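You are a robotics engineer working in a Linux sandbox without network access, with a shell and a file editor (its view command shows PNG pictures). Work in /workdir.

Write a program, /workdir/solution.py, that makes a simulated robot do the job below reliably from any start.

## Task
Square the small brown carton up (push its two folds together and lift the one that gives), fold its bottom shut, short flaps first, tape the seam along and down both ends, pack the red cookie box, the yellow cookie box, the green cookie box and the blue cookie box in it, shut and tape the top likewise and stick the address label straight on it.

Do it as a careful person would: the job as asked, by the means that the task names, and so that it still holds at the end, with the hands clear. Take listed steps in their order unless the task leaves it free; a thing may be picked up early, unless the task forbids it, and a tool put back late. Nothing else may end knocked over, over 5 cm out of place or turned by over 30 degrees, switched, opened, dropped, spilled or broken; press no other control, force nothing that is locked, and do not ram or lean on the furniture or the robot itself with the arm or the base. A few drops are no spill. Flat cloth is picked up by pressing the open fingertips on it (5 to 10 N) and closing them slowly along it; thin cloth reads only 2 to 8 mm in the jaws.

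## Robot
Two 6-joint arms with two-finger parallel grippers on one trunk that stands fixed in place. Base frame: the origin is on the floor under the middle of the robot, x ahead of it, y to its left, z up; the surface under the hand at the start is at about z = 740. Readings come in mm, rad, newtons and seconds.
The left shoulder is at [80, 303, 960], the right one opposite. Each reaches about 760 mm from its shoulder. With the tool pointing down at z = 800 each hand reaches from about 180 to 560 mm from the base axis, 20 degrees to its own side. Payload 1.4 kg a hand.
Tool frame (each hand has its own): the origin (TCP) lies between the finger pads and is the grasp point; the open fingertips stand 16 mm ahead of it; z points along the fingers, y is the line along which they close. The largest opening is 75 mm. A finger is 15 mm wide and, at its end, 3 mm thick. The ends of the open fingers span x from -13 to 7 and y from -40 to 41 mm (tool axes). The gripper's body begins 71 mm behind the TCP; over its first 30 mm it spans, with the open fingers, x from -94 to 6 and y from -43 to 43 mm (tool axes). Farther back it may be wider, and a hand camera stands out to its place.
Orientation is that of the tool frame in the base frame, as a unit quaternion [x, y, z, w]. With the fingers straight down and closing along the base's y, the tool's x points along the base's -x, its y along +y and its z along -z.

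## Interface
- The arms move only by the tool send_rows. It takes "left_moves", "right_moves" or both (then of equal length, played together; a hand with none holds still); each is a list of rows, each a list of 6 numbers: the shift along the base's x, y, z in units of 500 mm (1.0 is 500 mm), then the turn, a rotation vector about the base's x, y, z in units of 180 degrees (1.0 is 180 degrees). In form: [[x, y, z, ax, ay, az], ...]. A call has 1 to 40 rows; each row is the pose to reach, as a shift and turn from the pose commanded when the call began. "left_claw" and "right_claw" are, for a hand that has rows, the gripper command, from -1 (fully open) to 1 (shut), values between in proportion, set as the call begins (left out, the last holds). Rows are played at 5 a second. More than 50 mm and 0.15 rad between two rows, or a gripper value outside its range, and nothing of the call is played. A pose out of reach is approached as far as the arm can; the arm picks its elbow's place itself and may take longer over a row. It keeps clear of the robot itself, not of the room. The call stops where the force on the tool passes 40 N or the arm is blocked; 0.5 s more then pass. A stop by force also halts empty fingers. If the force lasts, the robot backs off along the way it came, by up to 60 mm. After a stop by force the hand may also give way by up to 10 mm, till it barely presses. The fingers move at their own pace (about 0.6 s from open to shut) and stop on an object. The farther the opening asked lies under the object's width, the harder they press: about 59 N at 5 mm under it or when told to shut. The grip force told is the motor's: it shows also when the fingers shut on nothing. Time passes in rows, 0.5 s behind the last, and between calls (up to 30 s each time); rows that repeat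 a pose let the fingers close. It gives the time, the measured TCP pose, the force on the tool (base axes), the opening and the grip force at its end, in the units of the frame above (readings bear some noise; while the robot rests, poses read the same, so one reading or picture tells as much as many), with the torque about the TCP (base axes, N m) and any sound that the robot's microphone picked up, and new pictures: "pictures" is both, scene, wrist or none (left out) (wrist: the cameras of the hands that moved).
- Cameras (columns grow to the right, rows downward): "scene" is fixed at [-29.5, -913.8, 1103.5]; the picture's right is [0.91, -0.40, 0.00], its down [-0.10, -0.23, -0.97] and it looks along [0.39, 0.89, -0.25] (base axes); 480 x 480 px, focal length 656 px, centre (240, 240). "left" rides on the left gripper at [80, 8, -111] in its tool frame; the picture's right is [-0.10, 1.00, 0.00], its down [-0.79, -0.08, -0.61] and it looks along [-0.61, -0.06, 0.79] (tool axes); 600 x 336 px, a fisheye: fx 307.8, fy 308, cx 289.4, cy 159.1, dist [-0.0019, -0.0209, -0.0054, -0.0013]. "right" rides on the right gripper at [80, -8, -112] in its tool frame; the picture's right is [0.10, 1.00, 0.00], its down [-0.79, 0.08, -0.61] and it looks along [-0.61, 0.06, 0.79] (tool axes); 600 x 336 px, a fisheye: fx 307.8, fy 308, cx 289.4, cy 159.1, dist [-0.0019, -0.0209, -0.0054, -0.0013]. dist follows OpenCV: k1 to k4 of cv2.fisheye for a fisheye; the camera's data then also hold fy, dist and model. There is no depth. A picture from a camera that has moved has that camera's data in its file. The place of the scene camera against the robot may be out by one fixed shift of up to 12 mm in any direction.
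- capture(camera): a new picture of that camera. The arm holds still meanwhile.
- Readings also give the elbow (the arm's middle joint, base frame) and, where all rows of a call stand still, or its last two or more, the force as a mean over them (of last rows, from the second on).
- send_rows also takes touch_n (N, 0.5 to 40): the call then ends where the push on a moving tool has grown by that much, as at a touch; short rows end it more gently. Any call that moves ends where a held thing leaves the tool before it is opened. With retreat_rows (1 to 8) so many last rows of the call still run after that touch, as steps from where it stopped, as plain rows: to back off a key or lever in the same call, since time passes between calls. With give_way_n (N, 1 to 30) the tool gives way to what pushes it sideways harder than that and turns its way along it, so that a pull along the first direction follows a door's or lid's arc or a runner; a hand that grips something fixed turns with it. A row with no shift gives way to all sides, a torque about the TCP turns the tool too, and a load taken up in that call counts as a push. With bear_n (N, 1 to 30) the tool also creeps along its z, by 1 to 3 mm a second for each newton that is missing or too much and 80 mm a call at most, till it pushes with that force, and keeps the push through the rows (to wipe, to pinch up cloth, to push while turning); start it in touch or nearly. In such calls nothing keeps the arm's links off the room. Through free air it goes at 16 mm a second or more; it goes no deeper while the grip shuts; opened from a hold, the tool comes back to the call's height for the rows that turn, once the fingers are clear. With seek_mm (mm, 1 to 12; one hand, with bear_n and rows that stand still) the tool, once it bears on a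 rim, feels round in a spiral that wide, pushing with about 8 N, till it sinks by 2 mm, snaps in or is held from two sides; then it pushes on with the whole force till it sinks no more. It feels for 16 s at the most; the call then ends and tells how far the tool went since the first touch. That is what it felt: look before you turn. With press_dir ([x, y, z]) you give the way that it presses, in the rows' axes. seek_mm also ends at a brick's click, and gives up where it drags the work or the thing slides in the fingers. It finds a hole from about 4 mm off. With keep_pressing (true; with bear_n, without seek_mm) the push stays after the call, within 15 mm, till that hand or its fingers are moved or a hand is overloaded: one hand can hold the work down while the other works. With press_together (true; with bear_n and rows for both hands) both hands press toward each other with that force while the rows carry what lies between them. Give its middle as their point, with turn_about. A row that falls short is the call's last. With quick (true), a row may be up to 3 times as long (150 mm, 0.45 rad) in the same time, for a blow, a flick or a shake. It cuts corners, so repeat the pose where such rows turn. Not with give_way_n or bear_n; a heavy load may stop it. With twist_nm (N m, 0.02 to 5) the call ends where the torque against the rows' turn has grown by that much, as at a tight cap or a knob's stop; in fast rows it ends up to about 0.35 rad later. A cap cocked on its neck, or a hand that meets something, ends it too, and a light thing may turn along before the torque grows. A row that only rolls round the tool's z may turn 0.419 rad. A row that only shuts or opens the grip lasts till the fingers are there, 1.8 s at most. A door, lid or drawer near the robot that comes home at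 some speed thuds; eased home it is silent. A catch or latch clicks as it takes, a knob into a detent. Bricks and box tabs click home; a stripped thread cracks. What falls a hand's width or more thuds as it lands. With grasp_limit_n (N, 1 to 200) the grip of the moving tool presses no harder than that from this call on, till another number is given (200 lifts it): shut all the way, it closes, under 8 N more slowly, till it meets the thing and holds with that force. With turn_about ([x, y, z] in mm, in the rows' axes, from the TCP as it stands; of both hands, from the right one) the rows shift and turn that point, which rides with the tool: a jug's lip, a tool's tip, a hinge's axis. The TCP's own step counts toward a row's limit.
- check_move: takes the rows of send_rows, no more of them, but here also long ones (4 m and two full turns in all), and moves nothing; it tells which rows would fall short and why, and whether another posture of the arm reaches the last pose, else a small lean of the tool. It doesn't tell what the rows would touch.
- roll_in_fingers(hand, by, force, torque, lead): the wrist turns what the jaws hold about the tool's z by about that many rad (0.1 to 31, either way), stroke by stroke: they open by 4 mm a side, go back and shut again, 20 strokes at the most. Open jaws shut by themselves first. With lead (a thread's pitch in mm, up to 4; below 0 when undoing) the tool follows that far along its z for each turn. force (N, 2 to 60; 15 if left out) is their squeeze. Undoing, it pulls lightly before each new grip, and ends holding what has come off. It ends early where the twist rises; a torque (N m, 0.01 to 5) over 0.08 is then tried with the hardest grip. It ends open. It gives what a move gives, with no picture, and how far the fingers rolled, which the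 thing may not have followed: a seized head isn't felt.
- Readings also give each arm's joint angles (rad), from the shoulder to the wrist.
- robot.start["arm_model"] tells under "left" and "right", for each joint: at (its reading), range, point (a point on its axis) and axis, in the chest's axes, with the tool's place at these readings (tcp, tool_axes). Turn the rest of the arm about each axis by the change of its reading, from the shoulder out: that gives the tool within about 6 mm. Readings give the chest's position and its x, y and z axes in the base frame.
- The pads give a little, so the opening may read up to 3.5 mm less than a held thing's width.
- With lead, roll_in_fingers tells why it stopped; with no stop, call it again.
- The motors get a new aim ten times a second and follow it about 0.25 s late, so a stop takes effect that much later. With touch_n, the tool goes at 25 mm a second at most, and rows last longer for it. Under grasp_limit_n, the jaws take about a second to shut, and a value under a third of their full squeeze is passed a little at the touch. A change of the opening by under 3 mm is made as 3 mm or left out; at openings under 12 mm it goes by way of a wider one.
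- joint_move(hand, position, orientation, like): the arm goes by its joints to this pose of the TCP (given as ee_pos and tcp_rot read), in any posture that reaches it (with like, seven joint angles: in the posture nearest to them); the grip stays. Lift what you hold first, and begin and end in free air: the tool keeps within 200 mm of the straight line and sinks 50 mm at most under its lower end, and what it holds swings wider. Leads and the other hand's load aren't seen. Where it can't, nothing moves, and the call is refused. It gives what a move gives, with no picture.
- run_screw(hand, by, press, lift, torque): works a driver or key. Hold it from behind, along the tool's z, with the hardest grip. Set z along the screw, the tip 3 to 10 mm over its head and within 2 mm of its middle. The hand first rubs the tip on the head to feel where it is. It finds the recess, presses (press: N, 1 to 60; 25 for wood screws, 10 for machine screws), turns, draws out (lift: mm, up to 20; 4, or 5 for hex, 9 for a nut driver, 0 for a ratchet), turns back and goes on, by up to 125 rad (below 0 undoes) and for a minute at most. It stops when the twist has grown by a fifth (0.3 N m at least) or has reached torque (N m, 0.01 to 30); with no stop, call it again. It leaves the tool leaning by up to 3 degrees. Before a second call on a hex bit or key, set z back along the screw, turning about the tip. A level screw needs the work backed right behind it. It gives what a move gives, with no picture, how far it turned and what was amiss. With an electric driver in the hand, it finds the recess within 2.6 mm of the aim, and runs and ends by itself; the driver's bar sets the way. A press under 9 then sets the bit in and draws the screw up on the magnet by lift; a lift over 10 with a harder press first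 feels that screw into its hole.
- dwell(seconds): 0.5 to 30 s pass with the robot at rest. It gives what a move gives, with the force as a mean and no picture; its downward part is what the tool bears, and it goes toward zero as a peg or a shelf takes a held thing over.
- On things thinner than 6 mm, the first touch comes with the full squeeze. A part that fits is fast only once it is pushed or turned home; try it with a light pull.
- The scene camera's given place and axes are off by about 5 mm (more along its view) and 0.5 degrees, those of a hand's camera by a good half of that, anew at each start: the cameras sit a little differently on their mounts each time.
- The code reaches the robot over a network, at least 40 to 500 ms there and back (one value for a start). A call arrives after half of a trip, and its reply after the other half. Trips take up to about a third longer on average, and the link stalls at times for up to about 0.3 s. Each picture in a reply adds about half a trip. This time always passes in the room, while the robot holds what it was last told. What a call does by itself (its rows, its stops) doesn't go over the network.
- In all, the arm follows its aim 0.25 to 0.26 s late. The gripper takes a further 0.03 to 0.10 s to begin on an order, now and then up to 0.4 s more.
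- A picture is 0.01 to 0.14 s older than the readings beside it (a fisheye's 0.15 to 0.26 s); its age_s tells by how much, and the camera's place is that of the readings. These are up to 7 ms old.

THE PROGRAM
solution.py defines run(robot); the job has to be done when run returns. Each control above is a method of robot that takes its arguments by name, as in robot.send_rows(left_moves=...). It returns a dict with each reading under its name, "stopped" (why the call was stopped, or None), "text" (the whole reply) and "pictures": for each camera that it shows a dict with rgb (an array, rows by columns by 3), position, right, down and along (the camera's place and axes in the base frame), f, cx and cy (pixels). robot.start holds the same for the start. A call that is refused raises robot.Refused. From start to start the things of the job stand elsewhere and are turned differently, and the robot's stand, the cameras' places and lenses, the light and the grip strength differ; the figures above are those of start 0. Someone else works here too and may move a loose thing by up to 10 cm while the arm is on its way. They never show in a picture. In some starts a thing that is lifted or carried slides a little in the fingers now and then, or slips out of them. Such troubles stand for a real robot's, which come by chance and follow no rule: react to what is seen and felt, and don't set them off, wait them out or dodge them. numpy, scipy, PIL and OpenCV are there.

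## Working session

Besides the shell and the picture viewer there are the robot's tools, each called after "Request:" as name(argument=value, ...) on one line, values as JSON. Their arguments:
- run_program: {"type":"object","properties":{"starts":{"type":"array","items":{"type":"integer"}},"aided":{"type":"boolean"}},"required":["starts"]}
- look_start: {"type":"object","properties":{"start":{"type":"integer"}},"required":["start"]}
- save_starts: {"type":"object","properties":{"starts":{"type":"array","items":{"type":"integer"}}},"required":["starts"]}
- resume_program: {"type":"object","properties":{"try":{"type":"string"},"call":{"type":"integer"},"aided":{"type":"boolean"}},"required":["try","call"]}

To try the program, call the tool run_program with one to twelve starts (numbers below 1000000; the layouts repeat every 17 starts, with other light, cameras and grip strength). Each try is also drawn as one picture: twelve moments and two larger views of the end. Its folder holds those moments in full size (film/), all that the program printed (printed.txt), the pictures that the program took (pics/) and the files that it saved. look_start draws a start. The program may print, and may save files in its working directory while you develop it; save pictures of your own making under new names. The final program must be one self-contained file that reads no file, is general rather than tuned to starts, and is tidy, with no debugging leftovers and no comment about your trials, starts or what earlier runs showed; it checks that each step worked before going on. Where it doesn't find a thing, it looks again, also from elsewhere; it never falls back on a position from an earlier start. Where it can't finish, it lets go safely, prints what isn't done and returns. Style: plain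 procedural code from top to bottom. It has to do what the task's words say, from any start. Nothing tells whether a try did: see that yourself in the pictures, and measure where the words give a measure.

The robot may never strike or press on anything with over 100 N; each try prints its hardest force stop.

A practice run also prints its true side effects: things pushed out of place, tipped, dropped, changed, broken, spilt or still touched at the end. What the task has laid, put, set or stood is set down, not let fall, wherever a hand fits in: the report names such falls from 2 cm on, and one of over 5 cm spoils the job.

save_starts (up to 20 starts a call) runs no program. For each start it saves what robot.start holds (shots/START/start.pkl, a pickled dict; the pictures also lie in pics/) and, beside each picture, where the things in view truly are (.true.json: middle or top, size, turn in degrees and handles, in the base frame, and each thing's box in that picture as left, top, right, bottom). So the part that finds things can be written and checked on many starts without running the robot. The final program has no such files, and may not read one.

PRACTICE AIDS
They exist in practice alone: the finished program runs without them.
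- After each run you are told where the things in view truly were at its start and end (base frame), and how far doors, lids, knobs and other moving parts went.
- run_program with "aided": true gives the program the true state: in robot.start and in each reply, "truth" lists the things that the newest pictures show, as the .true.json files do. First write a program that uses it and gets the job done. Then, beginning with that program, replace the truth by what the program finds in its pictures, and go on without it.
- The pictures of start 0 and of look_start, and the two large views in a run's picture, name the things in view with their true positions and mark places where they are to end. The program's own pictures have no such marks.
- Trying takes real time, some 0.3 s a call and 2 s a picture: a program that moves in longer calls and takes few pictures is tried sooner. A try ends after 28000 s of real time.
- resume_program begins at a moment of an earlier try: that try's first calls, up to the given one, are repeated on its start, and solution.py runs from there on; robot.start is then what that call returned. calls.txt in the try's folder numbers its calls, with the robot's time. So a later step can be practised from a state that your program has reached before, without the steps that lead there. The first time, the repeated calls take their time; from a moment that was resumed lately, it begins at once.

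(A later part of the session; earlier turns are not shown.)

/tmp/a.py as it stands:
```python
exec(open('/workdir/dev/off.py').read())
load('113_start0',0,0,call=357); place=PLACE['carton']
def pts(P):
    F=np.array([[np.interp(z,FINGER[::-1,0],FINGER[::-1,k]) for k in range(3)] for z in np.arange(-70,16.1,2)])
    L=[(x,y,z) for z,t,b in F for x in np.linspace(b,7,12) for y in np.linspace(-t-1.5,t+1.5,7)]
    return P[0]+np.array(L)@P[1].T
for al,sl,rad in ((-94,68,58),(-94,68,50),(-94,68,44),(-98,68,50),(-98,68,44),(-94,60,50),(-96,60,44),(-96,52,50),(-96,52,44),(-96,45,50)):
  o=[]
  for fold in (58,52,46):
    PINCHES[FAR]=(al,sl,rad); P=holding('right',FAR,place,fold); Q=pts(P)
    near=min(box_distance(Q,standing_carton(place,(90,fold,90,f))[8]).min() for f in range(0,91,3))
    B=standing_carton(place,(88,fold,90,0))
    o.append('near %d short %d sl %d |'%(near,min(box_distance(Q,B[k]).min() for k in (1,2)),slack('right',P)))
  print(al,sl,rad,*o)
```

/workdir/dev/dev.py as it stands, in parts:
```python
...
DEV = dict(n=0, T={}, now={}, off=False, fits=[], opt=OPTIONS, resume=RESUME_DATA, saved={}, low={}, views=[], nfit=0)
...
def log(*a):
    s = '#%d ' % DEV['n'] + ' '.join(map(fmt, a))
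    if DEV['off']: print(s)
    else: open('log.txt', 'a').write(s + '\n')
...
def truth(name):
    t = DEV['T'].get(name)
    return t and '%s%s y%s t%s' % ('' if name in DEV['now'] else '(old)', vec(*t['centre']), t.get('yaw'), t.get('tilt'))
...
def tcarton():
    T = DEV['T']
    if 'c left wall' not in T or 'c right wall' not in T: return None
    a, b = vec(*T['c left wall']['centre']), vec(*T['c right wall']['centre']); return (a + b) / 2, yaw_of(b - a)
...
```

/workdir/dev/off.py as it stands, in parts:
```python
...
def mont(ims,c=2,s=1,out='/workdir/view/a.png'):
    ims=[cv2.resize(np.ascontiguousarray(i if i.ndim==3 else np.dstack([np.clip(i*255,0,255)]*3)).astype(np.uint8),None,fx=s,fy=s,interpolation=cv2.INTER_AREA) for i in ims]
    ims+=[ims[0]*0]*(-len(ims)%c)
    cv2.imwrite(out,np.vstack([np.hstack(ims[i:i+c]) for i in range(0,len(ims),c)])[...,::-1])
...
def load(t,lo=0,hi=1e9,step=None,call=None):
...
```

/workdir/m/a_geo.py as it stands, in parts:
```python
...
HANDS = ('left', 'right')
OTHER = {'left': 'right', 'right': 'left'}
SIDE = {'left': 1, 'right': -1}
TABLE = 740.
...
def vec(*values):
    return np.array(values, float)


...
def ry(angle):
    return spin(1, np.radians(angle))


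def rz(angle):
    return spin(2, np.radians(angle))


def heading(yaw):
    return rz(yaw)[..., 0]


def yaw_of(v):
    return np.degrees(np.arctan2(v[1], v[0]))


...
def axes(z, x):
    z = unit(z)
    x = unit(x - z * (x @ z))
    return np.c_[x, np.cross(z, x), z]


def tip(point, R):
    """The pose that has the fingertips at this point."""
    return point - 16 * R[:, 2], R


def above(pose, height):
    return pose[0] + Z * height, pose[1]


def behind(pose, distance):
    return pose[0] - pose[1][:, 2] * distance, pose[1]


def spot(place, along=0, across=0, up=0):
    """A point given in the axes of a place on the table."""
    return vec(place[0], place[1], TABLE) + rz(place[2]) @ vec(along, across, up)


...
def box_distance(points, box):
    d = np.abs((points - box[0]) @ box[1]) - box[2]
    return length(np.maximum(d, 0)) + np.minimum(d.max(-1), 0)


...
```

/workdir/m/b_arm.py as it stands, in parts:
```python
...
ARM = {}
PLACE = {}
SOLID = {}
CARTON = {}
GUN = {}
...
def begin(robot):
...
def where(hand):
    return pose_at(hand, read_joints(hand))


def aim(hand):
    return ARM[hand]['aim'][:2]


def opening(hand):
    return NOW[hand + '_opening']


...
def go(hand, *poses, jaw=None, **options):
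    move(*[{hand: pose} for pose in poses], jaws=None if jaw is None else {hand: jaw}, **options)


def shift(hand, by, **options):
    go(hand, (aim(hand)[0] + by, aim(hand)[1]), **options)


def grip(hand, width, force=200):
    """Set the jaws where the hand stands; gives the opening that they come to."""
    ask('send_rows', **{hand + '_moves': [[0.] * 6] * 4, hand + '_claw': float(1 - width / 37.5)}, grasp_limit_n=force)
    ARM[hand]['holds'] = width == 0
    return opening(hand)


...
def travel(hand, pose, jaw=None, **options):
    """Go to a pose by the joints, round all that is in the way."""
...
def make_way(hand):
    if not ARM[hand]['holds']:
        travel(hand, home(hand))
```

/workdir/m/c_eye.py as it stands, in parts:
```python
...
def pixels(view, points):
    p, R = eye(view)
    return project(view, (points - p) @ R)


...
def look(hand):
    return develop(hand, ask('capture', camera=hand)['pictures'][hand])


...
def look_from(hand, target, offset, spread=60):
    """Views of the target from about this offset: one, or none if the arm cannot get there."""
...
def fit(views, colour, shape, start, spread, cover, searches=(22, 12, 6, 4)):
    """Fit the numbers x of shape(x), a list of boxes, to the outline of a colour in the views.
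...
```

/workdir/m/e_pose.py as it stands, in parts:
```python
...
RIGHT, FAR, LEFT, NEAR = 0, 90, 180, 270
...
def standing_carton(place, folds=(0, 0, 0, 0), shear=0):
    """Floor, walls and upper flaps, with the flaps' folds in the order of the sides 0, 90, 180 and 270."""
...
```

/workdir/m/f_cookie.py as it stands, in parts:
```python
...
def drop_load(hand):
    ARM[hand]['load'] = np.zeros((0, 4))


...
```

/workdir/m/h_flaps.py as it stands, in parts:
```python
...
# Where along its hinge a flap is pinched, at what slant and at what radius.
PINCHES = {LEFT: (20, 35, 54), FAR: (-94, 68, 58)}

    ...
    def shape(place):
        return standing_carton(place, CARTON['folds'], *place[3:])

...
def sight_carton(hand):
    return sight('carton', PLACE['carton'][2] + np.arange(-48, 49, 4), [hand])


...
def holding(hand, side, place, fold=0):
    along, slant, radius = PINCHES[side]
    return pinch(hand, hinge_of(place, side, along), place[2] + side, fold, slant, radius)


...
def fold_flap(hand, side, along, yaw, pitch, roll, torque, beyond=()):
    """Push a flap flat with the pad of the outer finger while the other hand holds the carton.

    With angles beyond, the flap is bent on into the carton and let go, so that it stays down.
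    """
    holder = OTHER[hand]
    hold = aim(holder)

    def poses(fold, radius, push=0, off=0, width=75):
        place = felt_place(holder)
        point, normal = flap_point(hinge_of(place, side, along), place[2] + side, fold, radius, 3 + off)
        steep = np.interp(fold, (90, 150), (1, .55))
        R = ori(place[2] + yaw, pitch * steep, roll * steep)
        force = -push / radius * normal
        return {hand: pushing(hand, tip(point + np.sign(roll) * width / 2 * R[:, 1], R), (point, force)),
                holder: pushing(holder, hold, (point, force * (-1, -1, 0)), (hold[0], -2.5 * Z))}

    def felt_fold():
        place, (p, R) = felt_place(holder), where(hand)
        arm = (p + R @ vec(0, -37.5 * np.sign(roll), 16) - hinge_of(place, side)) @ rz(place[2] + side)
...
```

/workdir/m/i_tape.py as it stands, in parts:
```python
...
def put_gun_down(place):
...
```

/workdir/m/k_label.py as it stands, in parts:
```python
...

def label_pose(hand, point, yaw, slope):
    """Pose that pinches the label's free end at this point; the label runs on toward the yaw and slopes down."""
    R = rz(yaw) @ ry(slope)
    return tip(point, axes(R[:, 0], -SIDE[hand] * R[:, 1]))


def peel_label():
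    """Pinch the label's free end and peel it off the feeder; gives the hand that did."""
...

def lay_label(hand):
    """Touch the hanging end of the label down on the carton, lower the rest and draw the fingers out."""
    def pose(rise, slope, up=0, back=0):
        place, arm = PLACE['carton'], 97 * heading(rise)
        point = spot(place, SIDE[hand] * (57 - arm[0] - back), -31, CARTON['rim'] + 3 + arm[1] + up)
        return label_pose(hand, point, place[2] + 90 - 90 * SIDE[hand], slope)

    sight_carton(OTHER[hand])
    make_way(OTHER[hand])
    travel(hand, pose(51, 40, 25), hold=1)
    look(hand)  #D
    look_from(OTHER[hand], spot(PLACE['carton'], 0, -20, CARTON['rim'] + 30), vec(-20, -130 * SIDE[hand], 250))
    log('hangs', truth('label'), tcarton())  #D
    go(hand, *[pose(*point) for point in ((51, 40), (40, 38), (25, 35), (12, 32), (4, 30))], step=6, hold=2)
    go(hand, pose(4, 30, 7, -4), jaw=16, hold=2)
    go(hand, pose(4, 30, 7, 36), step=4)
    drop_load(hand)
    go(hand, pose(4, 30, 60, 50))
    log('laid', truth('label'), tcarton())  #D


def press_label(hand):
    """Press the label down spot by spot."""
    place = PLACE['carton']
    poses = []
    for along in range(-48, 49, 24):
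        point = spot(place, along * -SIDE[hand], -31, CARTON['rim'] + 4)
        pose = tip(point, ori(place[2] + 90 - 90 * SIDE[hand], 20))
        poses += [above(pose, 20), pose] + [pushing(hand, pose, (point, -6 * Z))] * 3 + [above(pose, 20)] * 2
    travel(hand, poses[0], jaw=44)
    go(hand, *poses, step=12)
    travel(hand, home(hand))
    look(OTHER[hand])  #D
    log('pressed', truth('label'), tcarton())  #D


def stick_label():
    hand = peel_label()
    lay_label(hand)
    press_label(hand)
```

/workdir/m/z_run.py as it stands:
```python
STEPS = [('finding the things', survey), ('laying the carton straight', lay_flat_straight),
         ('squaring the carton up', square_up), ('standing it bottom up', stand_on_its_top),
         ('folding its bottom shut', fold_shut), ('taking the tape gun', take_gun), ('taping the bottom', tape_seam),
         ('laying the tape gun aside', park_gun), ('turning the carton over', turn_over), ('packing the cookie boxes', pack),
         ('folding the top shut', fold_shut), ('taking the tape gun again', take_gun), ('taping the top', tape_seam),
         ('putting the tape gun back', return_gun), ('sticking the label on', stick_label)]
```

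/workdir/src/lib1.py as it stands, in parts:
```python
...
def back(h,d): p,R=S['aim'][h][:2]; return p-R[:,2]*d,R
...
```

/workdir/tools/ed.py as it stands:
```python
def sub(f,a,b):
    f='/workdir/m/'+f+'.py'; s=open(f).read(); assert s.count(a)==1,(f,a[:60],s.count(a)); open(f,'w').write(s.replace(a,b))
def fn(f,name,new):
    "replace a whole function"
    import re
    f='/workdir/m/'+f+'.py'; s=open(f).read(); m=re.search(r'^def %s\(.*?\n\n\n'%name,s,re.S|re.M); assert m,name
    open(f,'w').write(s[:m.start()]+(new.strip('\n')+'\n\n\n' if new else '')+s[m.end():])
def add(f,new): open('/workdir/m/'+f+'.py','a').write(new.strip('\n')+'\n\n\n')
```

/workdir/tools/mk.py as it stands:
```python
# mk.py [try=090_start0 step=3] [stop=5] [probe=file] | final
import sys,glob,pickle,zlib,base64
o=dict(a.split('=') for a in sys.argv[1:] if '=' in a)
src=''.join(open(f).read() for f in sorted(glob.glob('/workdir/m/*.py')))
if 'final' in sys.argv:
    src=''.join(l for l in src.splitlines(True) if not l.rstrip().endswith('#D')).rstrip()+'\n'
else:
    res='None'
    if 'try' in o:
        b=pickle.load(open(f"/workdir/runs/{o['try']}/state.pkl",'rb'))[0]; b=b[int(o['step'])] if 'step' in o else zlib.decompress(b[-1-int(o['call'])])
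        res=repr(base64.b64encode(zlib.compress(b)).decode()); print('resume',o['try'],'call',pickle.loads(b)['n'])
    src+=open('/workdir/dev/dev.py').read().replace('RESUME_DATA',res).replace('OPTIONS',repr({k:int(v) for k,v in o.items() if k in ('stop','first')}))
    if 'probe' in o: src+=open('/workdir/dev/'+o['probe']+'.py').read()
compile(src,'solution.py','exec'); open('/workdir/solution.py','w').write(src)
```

```bash
cd /workdir && cat >> /tmp/a.py <<'E'
PINCHES[FAR]=(-96,68,56)
for fold in (58,52,46,42):
    Q=pts(holding('right',FAR,place,fold))
    print(fold,[(f,round(box_distance(Q,standing_carton(place,(90,fold,90,f))[8]).min())) for f in range(20,91,10)])
E
tools/o | tail -4; cat > /tmp/e.py <<'E'
exec(open('tools/ed.py').read())
sub('h_flaps',"FAR: (-94, 68, 58)","FAR: (-95, 68, 57)")
sub('h_flaps',"""    holder = OTHER[hand]
    hold = aim(holder)

""","""    holder = OTHER[hand]

""")
sub('h_flaps',"""        force = -push / radius * normal
""","""        force = -push / radius * normal
        hold = aim(holder)
        if side == NEAR:
            # The far flap swings back while the near one passes the fingers that hold it.
            hold = holding(holder, FAR, PLACE['carton'], np.interp(fold, (28, 46, 72, 90), (58, 43, 43, 56)))
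""")
E
python3 /tmp/e.py; python3 tools/mk.py try=111_start0 step=10
```

```text
58 [(20, 7), (30, 8), (40, 6), (50, 2), (60, 2), (70, 10), (80, 19), (90, 30)]
52 [(20, 7), (30, 8), (40, 6), (50, 6), (60, 11), (70, 18), (80, 27), (90, 37)]
46 [(20, 17), (30, 15), (40, 15), (50, 17), (60, 21), (70, 26), (80, 34), (90, 43)]
42 [(20, 26), (30, 23), (40, 23), (50, 24), (60, 27), (70, 32), (80, 38), (90, 47)]
resume 111_start0 call 295
```

Request:
resume_program(try="111_start0", call=295, aided=true)

```text
start 0: the program ran to its end; ended at 927 s after 139 calls; force stops 0; side effects: none; picture: runs/115_start0/film.png
truly, at the start (base frame, mm): small brown carton middle [350.0, 84.0, 741.0], turned -99.0 degrees; red cookie box middle [305.0, 311.0, 759.0], turned -77.0 degrees; small brown carton inside top [306.0, 91.0, 818.0], turned -99.0 degrees; yellow cookie box middle [413.0, 425.0, 759.0], turned -144.0 degrees; green cookie box middle [437.0, 292.0, 759.0], turned -54.0 degrees; blue cookie box middle [534.0, 454.0, 759.0], turned 179.0 degrees; address label middle [371.0, -434.0, 815.0], turned -90.0 degrees; small brown carton back bottom flap middle [239.0, -50.0, 750.0], turned to 0.0 degrees (shut 90.0, open 0.0); small brown carton back wall middle [326.0, -64.0, 750.0], turned to 178.0 degrees (shut 90.0, open 0.0); small brown carton right wall middle [322.0, -89.0, 744.0], turned to 2.0 degrees (shut 90.0, open 0.0); small brown carton front bottom flap middle [263.0, 98.0, 741.0], turned to 0.0 degrees (shut 90.0, open 0.0); small brown carton left bottom flap middle [271.0, 122.0, 748.0], turned to 0.0 degrees (shut 90.0, open 0.0); small brown carton left wall middle [354.0, 108.0, 748.0], turned to 2.0 degrees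 (shut 90.0, open 0.0); small brown carton back top flap middle [413.0, -78.0, 750.0], turned to 0.0 degrees (shut 90.0, open 0.0); small brown carton right top flap middle [405.0, -103.0, 744.0], turned to -0.0 degrees (shut 90.0, open 0.0); small brown carton front top flap middle [437.0, 70.0, 741.0], turned to 0.0 degrees (shut 90.0, open 0.0)
truly, at the end (base frame, mm): small brown carton middle [489.0, -12.0, 791.0], turned -89.0 degrees; address label middle [376.0, -22.0, 843.0], turned 2.0 degrees; small brown carton back top flap middle [374.0, -20.0, 841.0], turned to 90.3 degrees (shut 90.0, open 0.0); small brown carton right top flap middle [413.0, -80.0, 838.0], turned to 90.0 degrees (shut 90.0, open 0.0); small brown carton front top flap middle [451.0, -13.0, 841.0], turned to 90.3 degrees (shut 90.0, open 0.0); small brown carton left top flap middle [412.0, 47.0, 838.0], turned to 90.0 degrees (shut 90.0, open 0.0); small brown carton back wall middle [336.0, -21.0, 791.0], turned to 92.0 degrees (shut 90.0, open 0.0); small brown carton right wall middle [415.0, -118.0, 791.0], turned to 88.0 degrees (shut 90.0, open 0.0); small brown carton back bottom flap middle [374.0, -20.0, 741.0], turned to 90.0 degrees (shut 90.0, open 0.0); small brown carton left wall middle [409.0, 85.0, 791.0], turned to 88.0 degrees (shut 90.0, open 0.0); red tape gun middle [438.0, -263.0, 769.0], turned 20.0 degrees; carton leaflet middle [651.0, 85.0, 873.0], turned -93.0 degrees; label feeder middle [397.0, -434.0, 777.0], turned -90.0 degrees
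truly, parts that move: small brown carton back bottom flap turns from 90 (shut) to 0 (open) degrees: 0 at the start, 0 to 90 on the way, 90 at the end; small brown carton back wall turns from 90 (shut) to 0 (open) degrees: 178 at the start, 92 to 178 on the way, 92 at the end; small brown carton right wall turns from 90 (shut) to 0 (open) degrees: 2 at the start, 2 to 88 on the way, 88 at the end; small brown carton front bottom flap turns from 90 (shut) to 0 (open) degrees: 0 at the start, 0 to 90 on the way, 90 at the end; small brown carton left bottom flap turns from 90 (shut) to 0 (open) degrees: 0 at the start, 0 to 89.7 on the way, 89.7 at the end; small brown carton left wall turns from 90 (shut) to 0 (open) degrees: 2 at the start, 2 to 88 on the way, 88 at the end; small brown carton back top flap turns from 90 (shut) to 0 (open) degrees: 0 at the start, 0 to 90.3 on the way, 90.3 at the end; small brown carton right top flap turns from 90 (shut) to 0 (open) degrees: -0 at the start, -0.4 to 134.3 on the way, 90 at the end
FAIL 14 # 434 a move was stopped (out of reach)
```

```bash
cd /workdir && cat > tools/end <<'E'
#!/usr/bin/env python3
# end TRY...: last scene picture, zoomed
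import sys,glob,cv2,numpy as np
ims=[cv2.resize(cv2.imread(sorted(glob.glob(f'/workdir/runs/{t}/film/*'))[-1])[150:400,180:480],None,fx=2,fy=2,interpolation=cv2.INTER_CUBIC) for t in sys.argv[1:]]
c=min(len(ims),3); ims+=[ims[0]*0]*(-len(ims)%c)
im=np.vstack([np.hstack(ims[i:i+c]) for i in range(0,len(ims),c)]); s=min(1,1400/im.shape[1])
cv2.imwrite('/workdir/view/a.png',cv2.resize((255*(im/255.)**.7).astype(np.uint8),None,fx=s,fy=s,interpolation=cv2.INTER_AREA))
E
chmod +x tools/end; tools/s 115_start0; W=140 tools/l 115_start0 362 434; cat > /tmp/a.py <<'E'
exec(open('/workdir/dev/off.py').read())
V=load('115_start0',410,440); print([v['n'] for v in V], GUN['home'])
s=cv2.imread(sorted(glob.glob('/workdir/runs/115_start0/film/*'))[-1])[200:368,150:450,::-1]
mont([v['rgb'] for v in V[-5:]]+[cv2.resize(s,(600,336),interpolation=cv2.INTER_CUBIC)],2,1)
E
tools/o
```

```text
#295 =10; #366 =11; #373 =12; #398 =13; #413 =14; #434 !  right hand out of reach, approached as far as the arm can: row 11 (row 11: the arm would meet the other arm; short by 3.0 ; #434 FAIL a move was stopped (out of reach) ['stick_label', 'press_label', 'travel', 'go', 'move'];

#362 12 l d[-2 1 -3] F[-2 0 8] w70 r d[1 -1 -1] F[0 0 -1] w14 mid [412 -18 791] y-89 t90 th88 Bt90 Ft68 Lt90 Rt90
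#363 5 l d[1 5 -4] F[0 0 13] w62 r d[1 -1 -1] F[0 0 -2] w14 mid [412 -18 791] y-88 t90 th88 Bt90 Ft82 Lt90 Rt90
#364 0 l d[-2 2 -4] F[-1 0 15] w56 r d[1 -1 -1] F[0 1 -1] w14 mid [412 -18 791] y-88 t90 th88 Bt90 Ft90 Lt90 Rt90
#366 carton [411.5 -15.1 -87.7 1. ] 0.93 miss [-0.5 2.4 0.6]
#366 == 11 taking the tape gun again t 772 cpu 3
#368 gun [521.5 -327.4 283.1] 0.90 miss [2.5 -4.4 -0.9]
#370 gun [521.6 -327. -76.3] 0.88 miss [2.6 -4. -0.3]
#373 lifted rol [-466 -86 -21] e-0 ln90 y78 g [-5 -2 0] F [1 1 -5] c [412 -18] -88
#373 == 12 taping the top t 783 cpu 4
#375 (-145, -52, 78, 0, 0) rol [-144 -7 -47] e79 ln-1 y1 g [-2 3 2] F [-1 -1 -3] c [412 -18] -88
#376 (-130, -52, 78, 0, 0) rol [-129 -2 -51] e79 ln-1 y1 g [-3 3 1] F [-2 -1 -3] c [412 -18] -88
#377 !  heard: rip
#377 (-114.5, -52, 78, 4.5, 0) rol [-109 -2 -49] e80 ln-2 y2 g [-2 5 2] F [0 -7 -4] c [412 -17] -88
#378 !  heard: rip, rip
#378 (-114.5, -12, 63, 4.5, 0) rol [-110 1 -14] e64 ln-1 y1 g [-1 5 2] F [-1 -5 -4] c [412 -17] -88
#379 (-90, 11, 56, 0, 0) rol [-91 2 10] e57 ln-1 y-0 g [-1 3 2] F [0 -1 -3] c [412 -17] -88
#380 !  heard: rip
#380 (-55, 11.5, 56, 0, 6) rol [-64 6 4] e55 ln1 y-0 g [-1 4 1] F [-1 -2 0] c [412 -17] -88
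#383 !  heard: rip, rip
#383 (-10, 11.5, 50, 0, 6) rol [-11 0 4] e50 ln0 y-0 g [-1 3 2] F [-2 -2 2] c [412 -16] -88
#384 !  heard: rip, rip
#384 (40, 11.5, 45, 0, 6) rol [40 1 4] e45 ln0 y-0 g [0 3 1] F [-1 -3 1] c [412 -16] -88
#385 !  heard: rip, rip
#385 (88, 11.5, 40, 0, 6) rol [89 0 4] e41 ln0 y-0 g [-1 2 1] F [0 -2 1] c [412 -16] -88
#386 (118, -16, 37, 0, 0) rol [120 -1 -14] e38 ln-1 y-0 g [1 1 1] F [-1 -3 -3] c [412 -16] -88
#386 plans [(19, 0), (16, 0), (14, 2), (13, 2), (12, 0)]
#387 (118, -16, 30, 0, 0) rol [118 1 -15] e31 ln-0 y-0 g [0 0 1] F [-2 -4 -2] c [412 -16] -88
#389 ? every row is in reach
#391 !  heard: rip
#391 (114.5, -16, 30, -4, 0) rol [111 0 -20] e30 ln-0 y-0 g [-2 -3 3] F [1 9 -5] c [412 -16] -88
#392 !  heard: rip
#392 (114.5, -35, 29, -4, 0) rol [110 0 -28] e30 ln-1 y-1 g [-3 0 3] F [0 1 -3] c [412 -16] -88
#393 !  heard: rip
#393 (114.5, -54, 28, -4, 0) rol [111 0 -54] e29 ln-0 y-1 g [-2 -1 4] F [-2 0 -3] c [412 -16] -88
#394 !  heard: snap, rip
#394 (114.5, -54, 40, -4, 0) rol [111 1 -63] e39 ln-0 y0 g [-2 -2 3] F [0 6 -5] c [412 -16] -88
#395 (130, -54, 42, 0, 0) rol [131 2 -50] e44 ln-0 y0 g [0 1 1] F [-2 -3 -4] c [412 -16] -88
#398 !  heard: snap
#398 (-130, 55, 60, 0, 0) rol [-131 -3 57] e61 ln-2 y-0 g [-2 1 3] F [1 2 -4] c [412 -16] -88
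#398 == 13 putting the tape gun back t 849 cpu 6
#402 gun down [504.9 -300.6 -63.3] [496. -297. 769.] y-63.0 t0
#404 gun [496.4 -298.8 297.2] 0.89 miss [0.4 -1.8 0.2]
#406 gun [497.3 -299.4 -62.9] 0.91 miss [1.3 -2.4 0.1]
#411 dragged gun [442.1 -260. 20.3] [438. -263. 769.] y20.0 t0
#413 gun [438.8 -261.7 20.8] 0.91 miss [0.8 1.3 0.8]
#413 == 14 sticking the label on t 884 cpu 7
#415 label [369. -437.5 -0.7] 0.98 miss [-2. -3.5 -0.7]
#418 label [370.7 -439.9 -0.3] 0.71 miss [-0.3 -5.9 -0.3]
#422 peeled [357. -432. 911.] y-91.0 t48
#424 carton [409.5 -19.1 -88.1 1.4] 0.86 miss [-2.5 -2.6 0.2]
[413, 415, 418, 424, 427, 429] [ 442.1 -260.    20.3]
```

View /workdir/view/a.png

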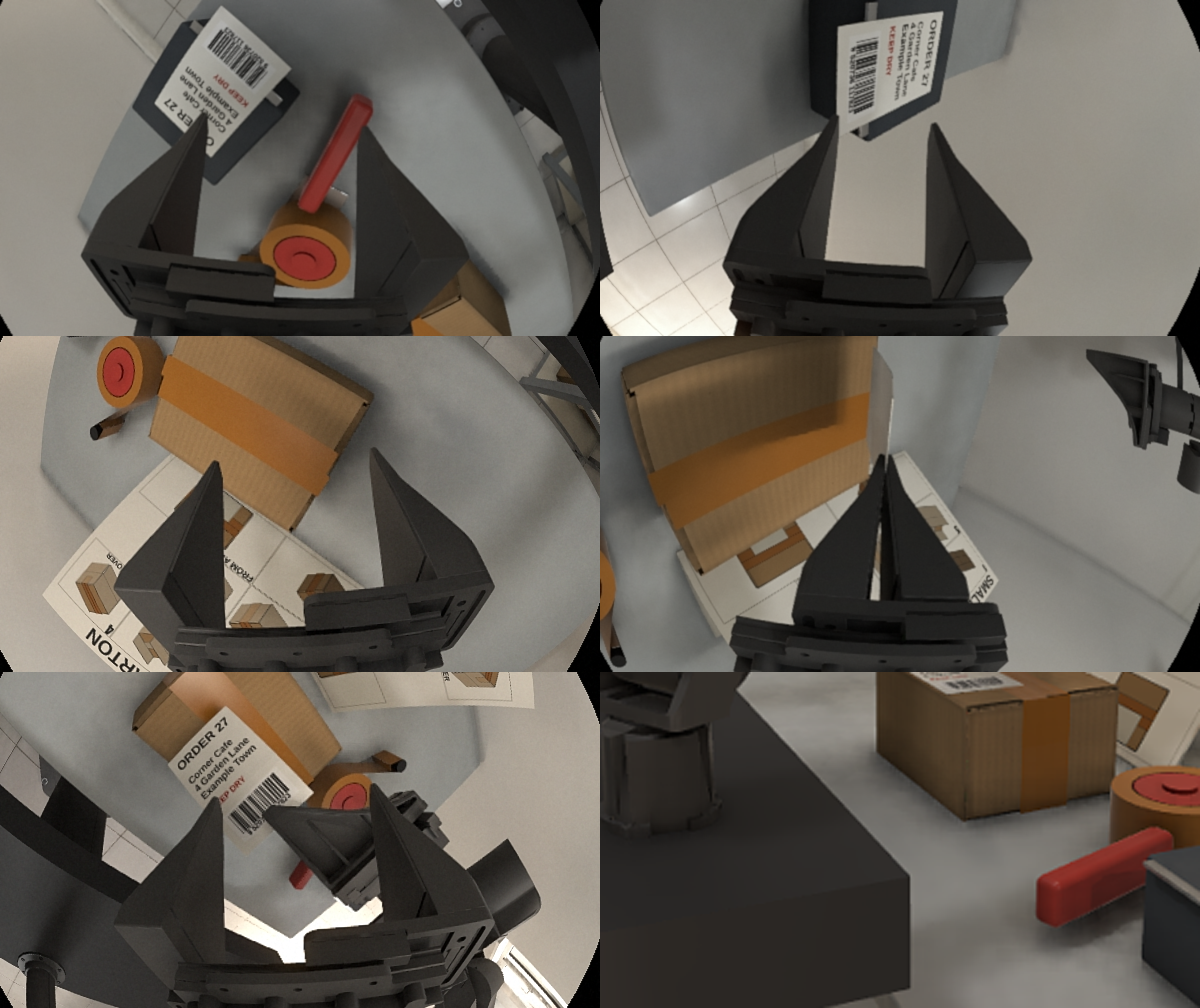

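```bash
cd /workdir; grep -h "snap" runs/11[05]_start0/log.txt runs/105_start0/log.txt; tools/l 115_start0 425 434; cat > /tmp/a.py <<'E'
exec(open('/workdir/dev/off.py').read())
V=load('115_start0',429,429,call=429); hand='right'
p,R=where(hand); F=np.c_[R[:,2],-SIDE[hand]*R[:,0],-SIDE[hand]*R[:,1]]; print(np.linalg.det(F),F[:,2])
def shape(x):
    G=F@rz(x[2])@ry(x[3]); return [(p+16*R[:,2]+G@vec(42+x[0],x[1],0),G,vec(57,38,.1))]
ims=[]
for col in ('pale','grey'):
    x,s=fit(V,col,shape,(0,0,0,11),vec(8,8,8,3),lambda x:[]); print(x,s,shape(x)[0][0],yaw_of(shape(x)[0][1][:,1]),truth('label')); ims+=DEV['fits']+[V[0][col]]
mont(ims,2,.8)
E
tools/o
```

```text
#214 !  heard: snap
#394 !  heard: snap, rip
#398 !  heard: snap
#208 !  heard: snap
#429 hangs [375. -1. 912.] y2.0 t51 (array([412. , -16.5, 791. ]), np.float64(-88.3070215623711))
#433 laid [376. -22. 843.] y2.0 t0 (array([412. , -16.5, 791. ]), np.float64(-88.3070215623711))
#434 !  right hand out of reach, approached as far as the arm can: row 11 (row 11: the arm would meet the other arm; short by 3.0 mm and 0.035 rad)
#434 FAIL a move was stopped (out of reach) ['stick_label', 'press_label', 'travel', 'go', 'move']
0.9999999999999998 [-0.   0.6  0.8]
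[ 0.   2.6 -0.6 11. ] 0.3 [374.6   1.9 910.6] -178.419583669627 (old)[375.  -1. 912.] y2.0 t51
[ 0.   2.9 -0.6 11. ] 0.3 [374.2   1.9 910.6] -178.4111173951675 (old)[375.  -1. 912.] y2.0 t51
```

View /workdir/view/a.png

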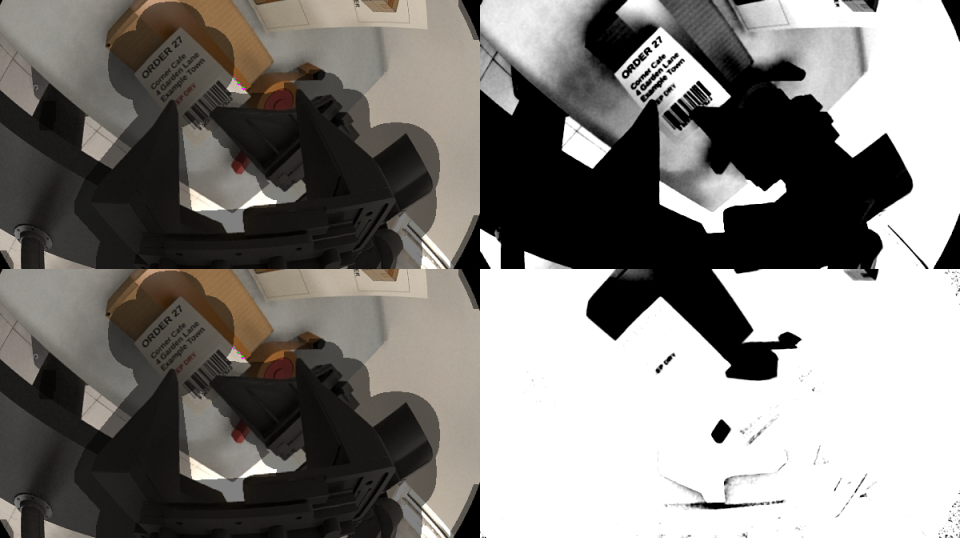

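```bash
cd /workdir && W=140 tools/l 110_start0 208 218; cat > /tmp/e.py <<'E'
exec(open('tools/ed.py').read())
fn('k_label','label_pose','''def label_pose(hand, point, yaw, slope, seat=(0, 0, 0)):
    """Pose that pinches the label's free end at this point; the label runs on toward the yaw and slopes down.

    seat is how the label is shifted and turned in the fingers.
    """
    R = rz(yaw) @ ry(slope)
    return tip(point - R @ vec(*seat[:2], 0), R @ rz(-seat[2]) @ axes(X, -SIDE[hand] * Y))
''')
fn('k_label','lay_label','''def lay_label(hand):
    """Touch the label's hanging end down on the carton, lower the rest and draw the fingers out; False if it is not held."""
    def pose(rise, slope, up=0, back=0):
        place, arm = PLACE['carton'], 97 * heading(rise)
        point = spot(place, SIDE[hand] * (59 - arm[0] - back), -31, CARTON['rim'] + 3 + arm[1] + up)
        return label_pose(hand, point, place[2] + 90 - 90 * SIDE[hand], slope, seat)

    def hanging(x):
        p, R = behind(where(hand), -16)
        R = R @ axes(X, -SIDE[hand] * Y).T @ rz(x[2]) @ ry(x[3])
        return [(p + R @ vec(42 + x[0], x[1], 0), R, vec(57, 38, .1))]

    seat = vec(0, 0, 0, 11)
    sight_carton(OTHER[hand])
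    make_way(OTHER[hand])
    travel(hand, pose(51, 40, 30, -50), hold=1)
    drop_load(hand)
    SOLID['hanging'] = hanging(seat)
    views = look_from(OTHER[hand], hanging(seat)[0][0], vec(0, -110 * SIDE[hand], 220), 40)
    del SOLID['hanging']
    make_way(OTHER[hand])
    if views:
        seat, share = fit(views, 'grey', hanging, seat, vec(4, 4, 5, 2), lambda x: [])
        log('hangs', seat, share, truth('label'), tcarton())  #D
        if share < .25:
            return False
    go(hand, pose(51, 40, 20), *[pose(*point) for point in ((51, 40), (40, 38), (25, 35), (12, 32), (4, 30))], step=6, hold=2)
    go(hand, pose(4, 30, 7, -4), jaw=16, hold=2)
    go(hand, pose(4, 30, 7, 36), step=4)
    go(hand, pose(4, 30, 60, 50))
    log('laid', truth('label'), tcarton())  #D
    return True
''')
fn('k_label','stick_label','''def stick_label():
    for _ in range(3):
        hand = peel_label()
        if lay_label(hand):
            return press_label(hand)
        grip(hand, 75)
    raise RuntimeError('the label did not come along')
''')
sub('k_label',"    look(OTHER[hand])  #D\n","")
E
python3 /tmp/e.py; cat > dev/p.py <<'E'
def probe():
    P=PLACE['carton']; ims=[]
    for h in HANDS:
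        ims+=[v['rgb'] for v in look_from(h,spot(P,-90*SIDE[h],0,70),vec(-60,200*SIDE[h],130))]; log(truth('label'),tcarton()); make_way(h)
    cv2.imwrite('p.png',np.hstack(ims)[...,::-1])
E
python3 tools/mk.py try=115_start0 step=14 probe=p
```

```text
#209 !  heard: rip
#209 (114.5, -16, 30, -4, 0) rol [108 1 -19] e31 ln-0 y-3 g [-3 -4 3] F [2 12 -4] c [421 -12] -90 Ft-3
#210 !  heard: rip
#210 (114.5, -35, 29, -4, 0) rol [108 1 -31] e30 ln-1 y-3 g [-3 -2 2] F [-2 1 -4] c [421 -12] -90 Ft-3
#211 !  heard: rip
#211 (114.5, -54, 28, -4, 0) rol [109 3 -53] e29 ln-0 y-3 g [-2 -1 1] F [-2 -2 -4] c [421 -12] -90 Ft-3
#212 (114.5, -54, 40, -4, 0) rol [109 2 -62] e40 ln-0 y-2 g [-3 -2 2] F [0 6 -5] c [421 -12] -90 Ft-3
#213 (114.5, -54, 46, -4, 0) rol [109 2 -58] e46 ln-0 y-2 g [-2 -1 2] F [0 7 -5] c [421 -12] -90 Ft-3
#214 !  heard: snap
#214 (114.5, -54, 51, -4, 0) rol [111 1 -56] e51 ln-0 y-2 g [-2 -2 3] F [2 7 -4] c [420 -12] -90 Ft-3
#215 (130, -54, 42, 0, 0) rol [127 2 -45] e44 ln-0 y-2 g [0 0 0] F [-2 -4 -4] c [421 -12] -89 Ft-3
#218 (-130, 55, 60, 0, 0) rol [-132 12 58] e62 ln-1 y-4 g [-2 0 1] F [0 2 -4] c [422 -14] -89
#218 == 7 laying the tape gun aside t 444 cpu 7
resume 115_start0 call 413
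```

Request:
resume_program(try="115_start0", call=413, aided=true)

```text
start 0: the program ran to its end; ended at 963 s after 30 calls; force stops 0; side effects: none; picture: runs/116_start0/film.png
truly, at the start (base frame, mm): small brown carton middle [350.0, 84.0, 741.0], turned -99.0 degrees; red cookie box middle [305.0, 311.0, 759.0], turned -77.0 degrees; small brown carton inside top [306.0, 91.0, 818.0], turned -99.0 degrees; yellow cookie box middle [413.0, 425.0, 759.0], turned -144.0 degrees; green cookie box middle [437.0, 292.0, 759.0], turned -54.0 degrees; blue cookie box middle [534.0, 454.0, 759.0], turned 179.0 degrees; address label middle [371.0, -434.0, 815.0], turned -90.0 degrees; small brown carton back bottom flap middle [239.0, -50.0, 750.0], turned to 0.0 degrees (shut 90.0, open 0.0); small brown carton back wall middle [326.0, -64.0, 750.0], turned to 178.0 degrees (shut 90.0, open 0.0); small brown carton right wall middle [322.0, -89.0, 744.0], turned to 2.0 degrees (shut 90.0, open 0.0); small brown carton front bottom flap middle [263.0, 98.0, 741.0], turned to 0.0 degrees (shut 90.0, open 0.0); small brown carton left bottom flap middle [271.0, 122.0, 748.0], turned to 0.0 degrees (shut 90.0, open 0.0); small brown carton left wall middle [354.0, 108.0, 748.0], turned to 2.0 degrees (shut 90.0, open 0.0); small brown carton back top flap middle [413.0, -78.0, 750.0], turned to 0.0 degrees (shut 90.0, open 0.0); small brown carton right top flap middle [405.0, -103.0, 744.0], turned to -0.0 degrees (shut 90.0, open 0.0); small brown carton front top flap middle [437.0, 70.0, 741.0], turned to 0.0 degrees (shut 90.0, open 0.0)
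truly, at the end (base frame, mm): small brown carton middle [489.0, -11.0, 791.0], turned -88.0 degrees; address label middle [378.0, -16.0, 843.0], turned 2.0 degrees; label feeder middle [397.0, -434.0, 777.0], turned -90.0 degrees; red tape gun middle [441.0, -261.0, 769.0], turned 20.0 degrees; small brown carton right top flap middle [413.0, -79.0, 838.0], turned to 90.0 degrees (shut 90.0, open 0.0); small brown carton right wall middle [415.0, -117.0, 791.0], turned to 88.0 degrees (shut 90.0, open 0.0); small brown carton left top flap middle [412.0, 48.0, 838.0], turned to 90.0 degrees (shut 90.0, open 0.0); small brown carton left wall middle [409.0, 86.0, 791.0], turned to 88.0 degrees (shut 90.0, open 0.0); small brown carton back top flap middle [374.0, -19.0, 841.0], turned to 90.3 degrees (shut 90.0, open 0.0); small brown carton back wall middle [336.0, -20.0, 791.0], turned to 92.0 degrees (shut 90.0, open 0.0); small brown carton front top flap middle [451.0, -12.0, 841.0], turned to 90.2 degrees (shut 90.0, open 0.0); small brown carton back bottom flap middle [374.0, -19.0, 741.0], turned to 90.0 degrees (shut 90.0, open 0.0); carton leaflet middle [651.0, 85.0, 873.0], turned -93.0 degrees
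truly, parts that move: small brown carton back bottom flap turns from 90 (shut) to 0 (open) degrees: 0 at the start, 0 to 90 on the way, 90 at the end; small brown carton back wall turns from 90 (shut) to 0 (open) degrees: 178 at the start, 92 to 178 on the way, 92 at the end; small brown carton right wall turns from 90 (shut) to 0 (open) degrees: 2 at the start, 2 to 88 on the way, 88 at the end; small brown carton front bottom flap turns from 90 (shut) to 0 (open) degrees: 0 at the start, 0 to 90 on the way, 90 at the end; small brown carton left bottom flap turns from 90 (shut) to 0 (open) degrees: 0 at the start, 0 to 89.7 on the way, 89.7 at the end; small brown carton left wall turns from 90 (shut) to 0 (open) degrees: 2 at the start, 2 to 88 on the way, 88 at the end; small brown carton back top flap turns from 90 (shut) to 0 (open) degrees: 0 at the start, 0 to 90.3 on the way, 90.3 at the end; small brown carton right top flap turns from 90 (shut) to 0 (open) degrees: -0 at the start, -0.4 to 134.3 on the way, 90 at the end
OK to 15 # 437
```

```bash
cd /workdir && W=150 tools/l 116_start0 422 470
```

```text
#422 peeled [357. -434. 911.] y-91.0 t48
#424 carton [409.4 -16.6 -88.7 2. ] 0.92 miss [-3.1 -1.1 -0.1]
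#429 hangs [-1.4 3.1 -1.1 11.3] 0.54 [375. 55. 919.] y0.0 t51 (array([412.5, -15.5, 791. ]), np.float64(-88.58905917961727))
#433 laid [378. -16. 843.] y2.0 t1 (array([412. , -15.5, 791. ]), np.float64(-88.3070215623711))
#437 pressed [378. -16. 843.] y2.0 t0 (array([412. , -15.5, 791. ]), np.float64(-88.3070215623711))
#439 [378. -16. 843.] y2.0 t0 (array([412. , -15.5, 791. ]), np.float64(-88.3070215623711))
#442 [378. -16. 843.] y2.0 t0 (array([412. , -15.5, 791. ]), np.float64(-88.3070215623711))
```

View /workdir/runs/116_start0/p.png

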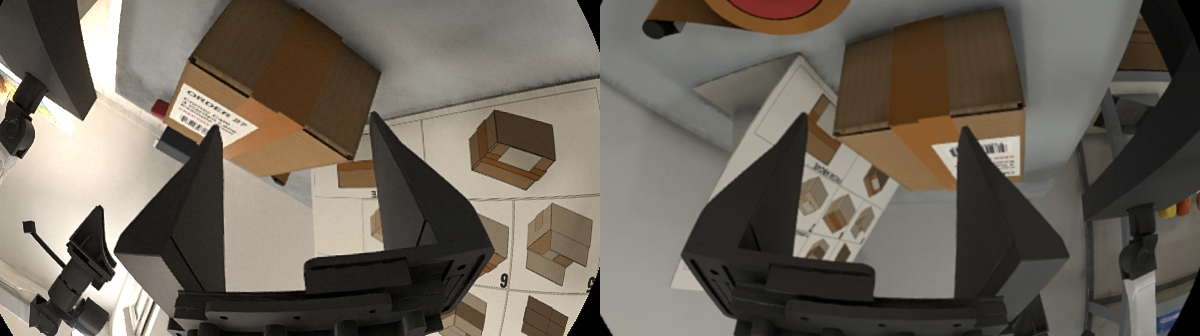

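```bash
cd /workdir && cat > /tmp/a.py <<'E'
exec(open('/workdir/dev/off.py').read())
V=load('116_start0',438,450); P=vec(412,-15.5,-88.3); ims=[]
for v,s in zip(V,(-1,1)):
    G=np.array([[spot(P,103*s,n,z) for n in np.arange(-95,95,.33)] for z in np.arange(125,-25,-.33)])
    ims.append(255*(cv2.remap(v['rgb'],pixels(v,G).astype(np.float32),None,cv2.INTER_CUBIC)/255.)**.55)
mont(ims,2,1)
E
tools/o
```

```text
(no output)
```

View /workdir/view/a.png

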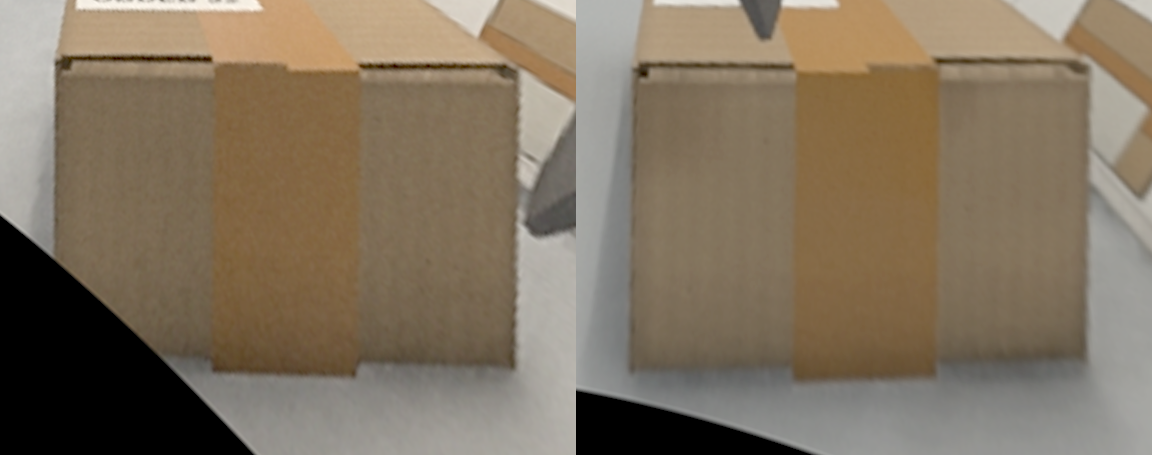

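```bash
cd /workdir && cat >> m/z_run.py <<'E'


def let_go(hand):
    """Set down what a hand carries, open it and draw it back."""
    if hand == 'right' and 'taken' in GUN and 'gun' not in SOLID and ARM[hand]['holds']:
        put_gun_down(GUN['taken'])
    elif len(ARM[hand]['load']):
        with suppress(RuntimeError):
            shift(hand, Z * (TABLE + 38 - aim(hand)[0][2]), touch_n=8)
    grip(hand, min(opening(hand) + 15, 75))
    drop_load(hand)
    go(hand, above(behind(aim(hand), 45), 25))


def run(robot):
    begin(robot)
    for number, (_, step) in enumerate(STEPS):
        try:
            step()
        except (RuntimeError, robot.Refused) as trouble:
            print(f'Stopped because {trouble}. Not done: ' + ', '.join(name for name, _ in STEPS[number:]) + '.')
            for hand in HANDS:
                with suppress(RuntimeError, robot.Refused):
                    let_go(hand)
            return
    print('The carton is packed, taped and labelled.')
E
python3 tools/mk.py
```

```text
(no output)
```

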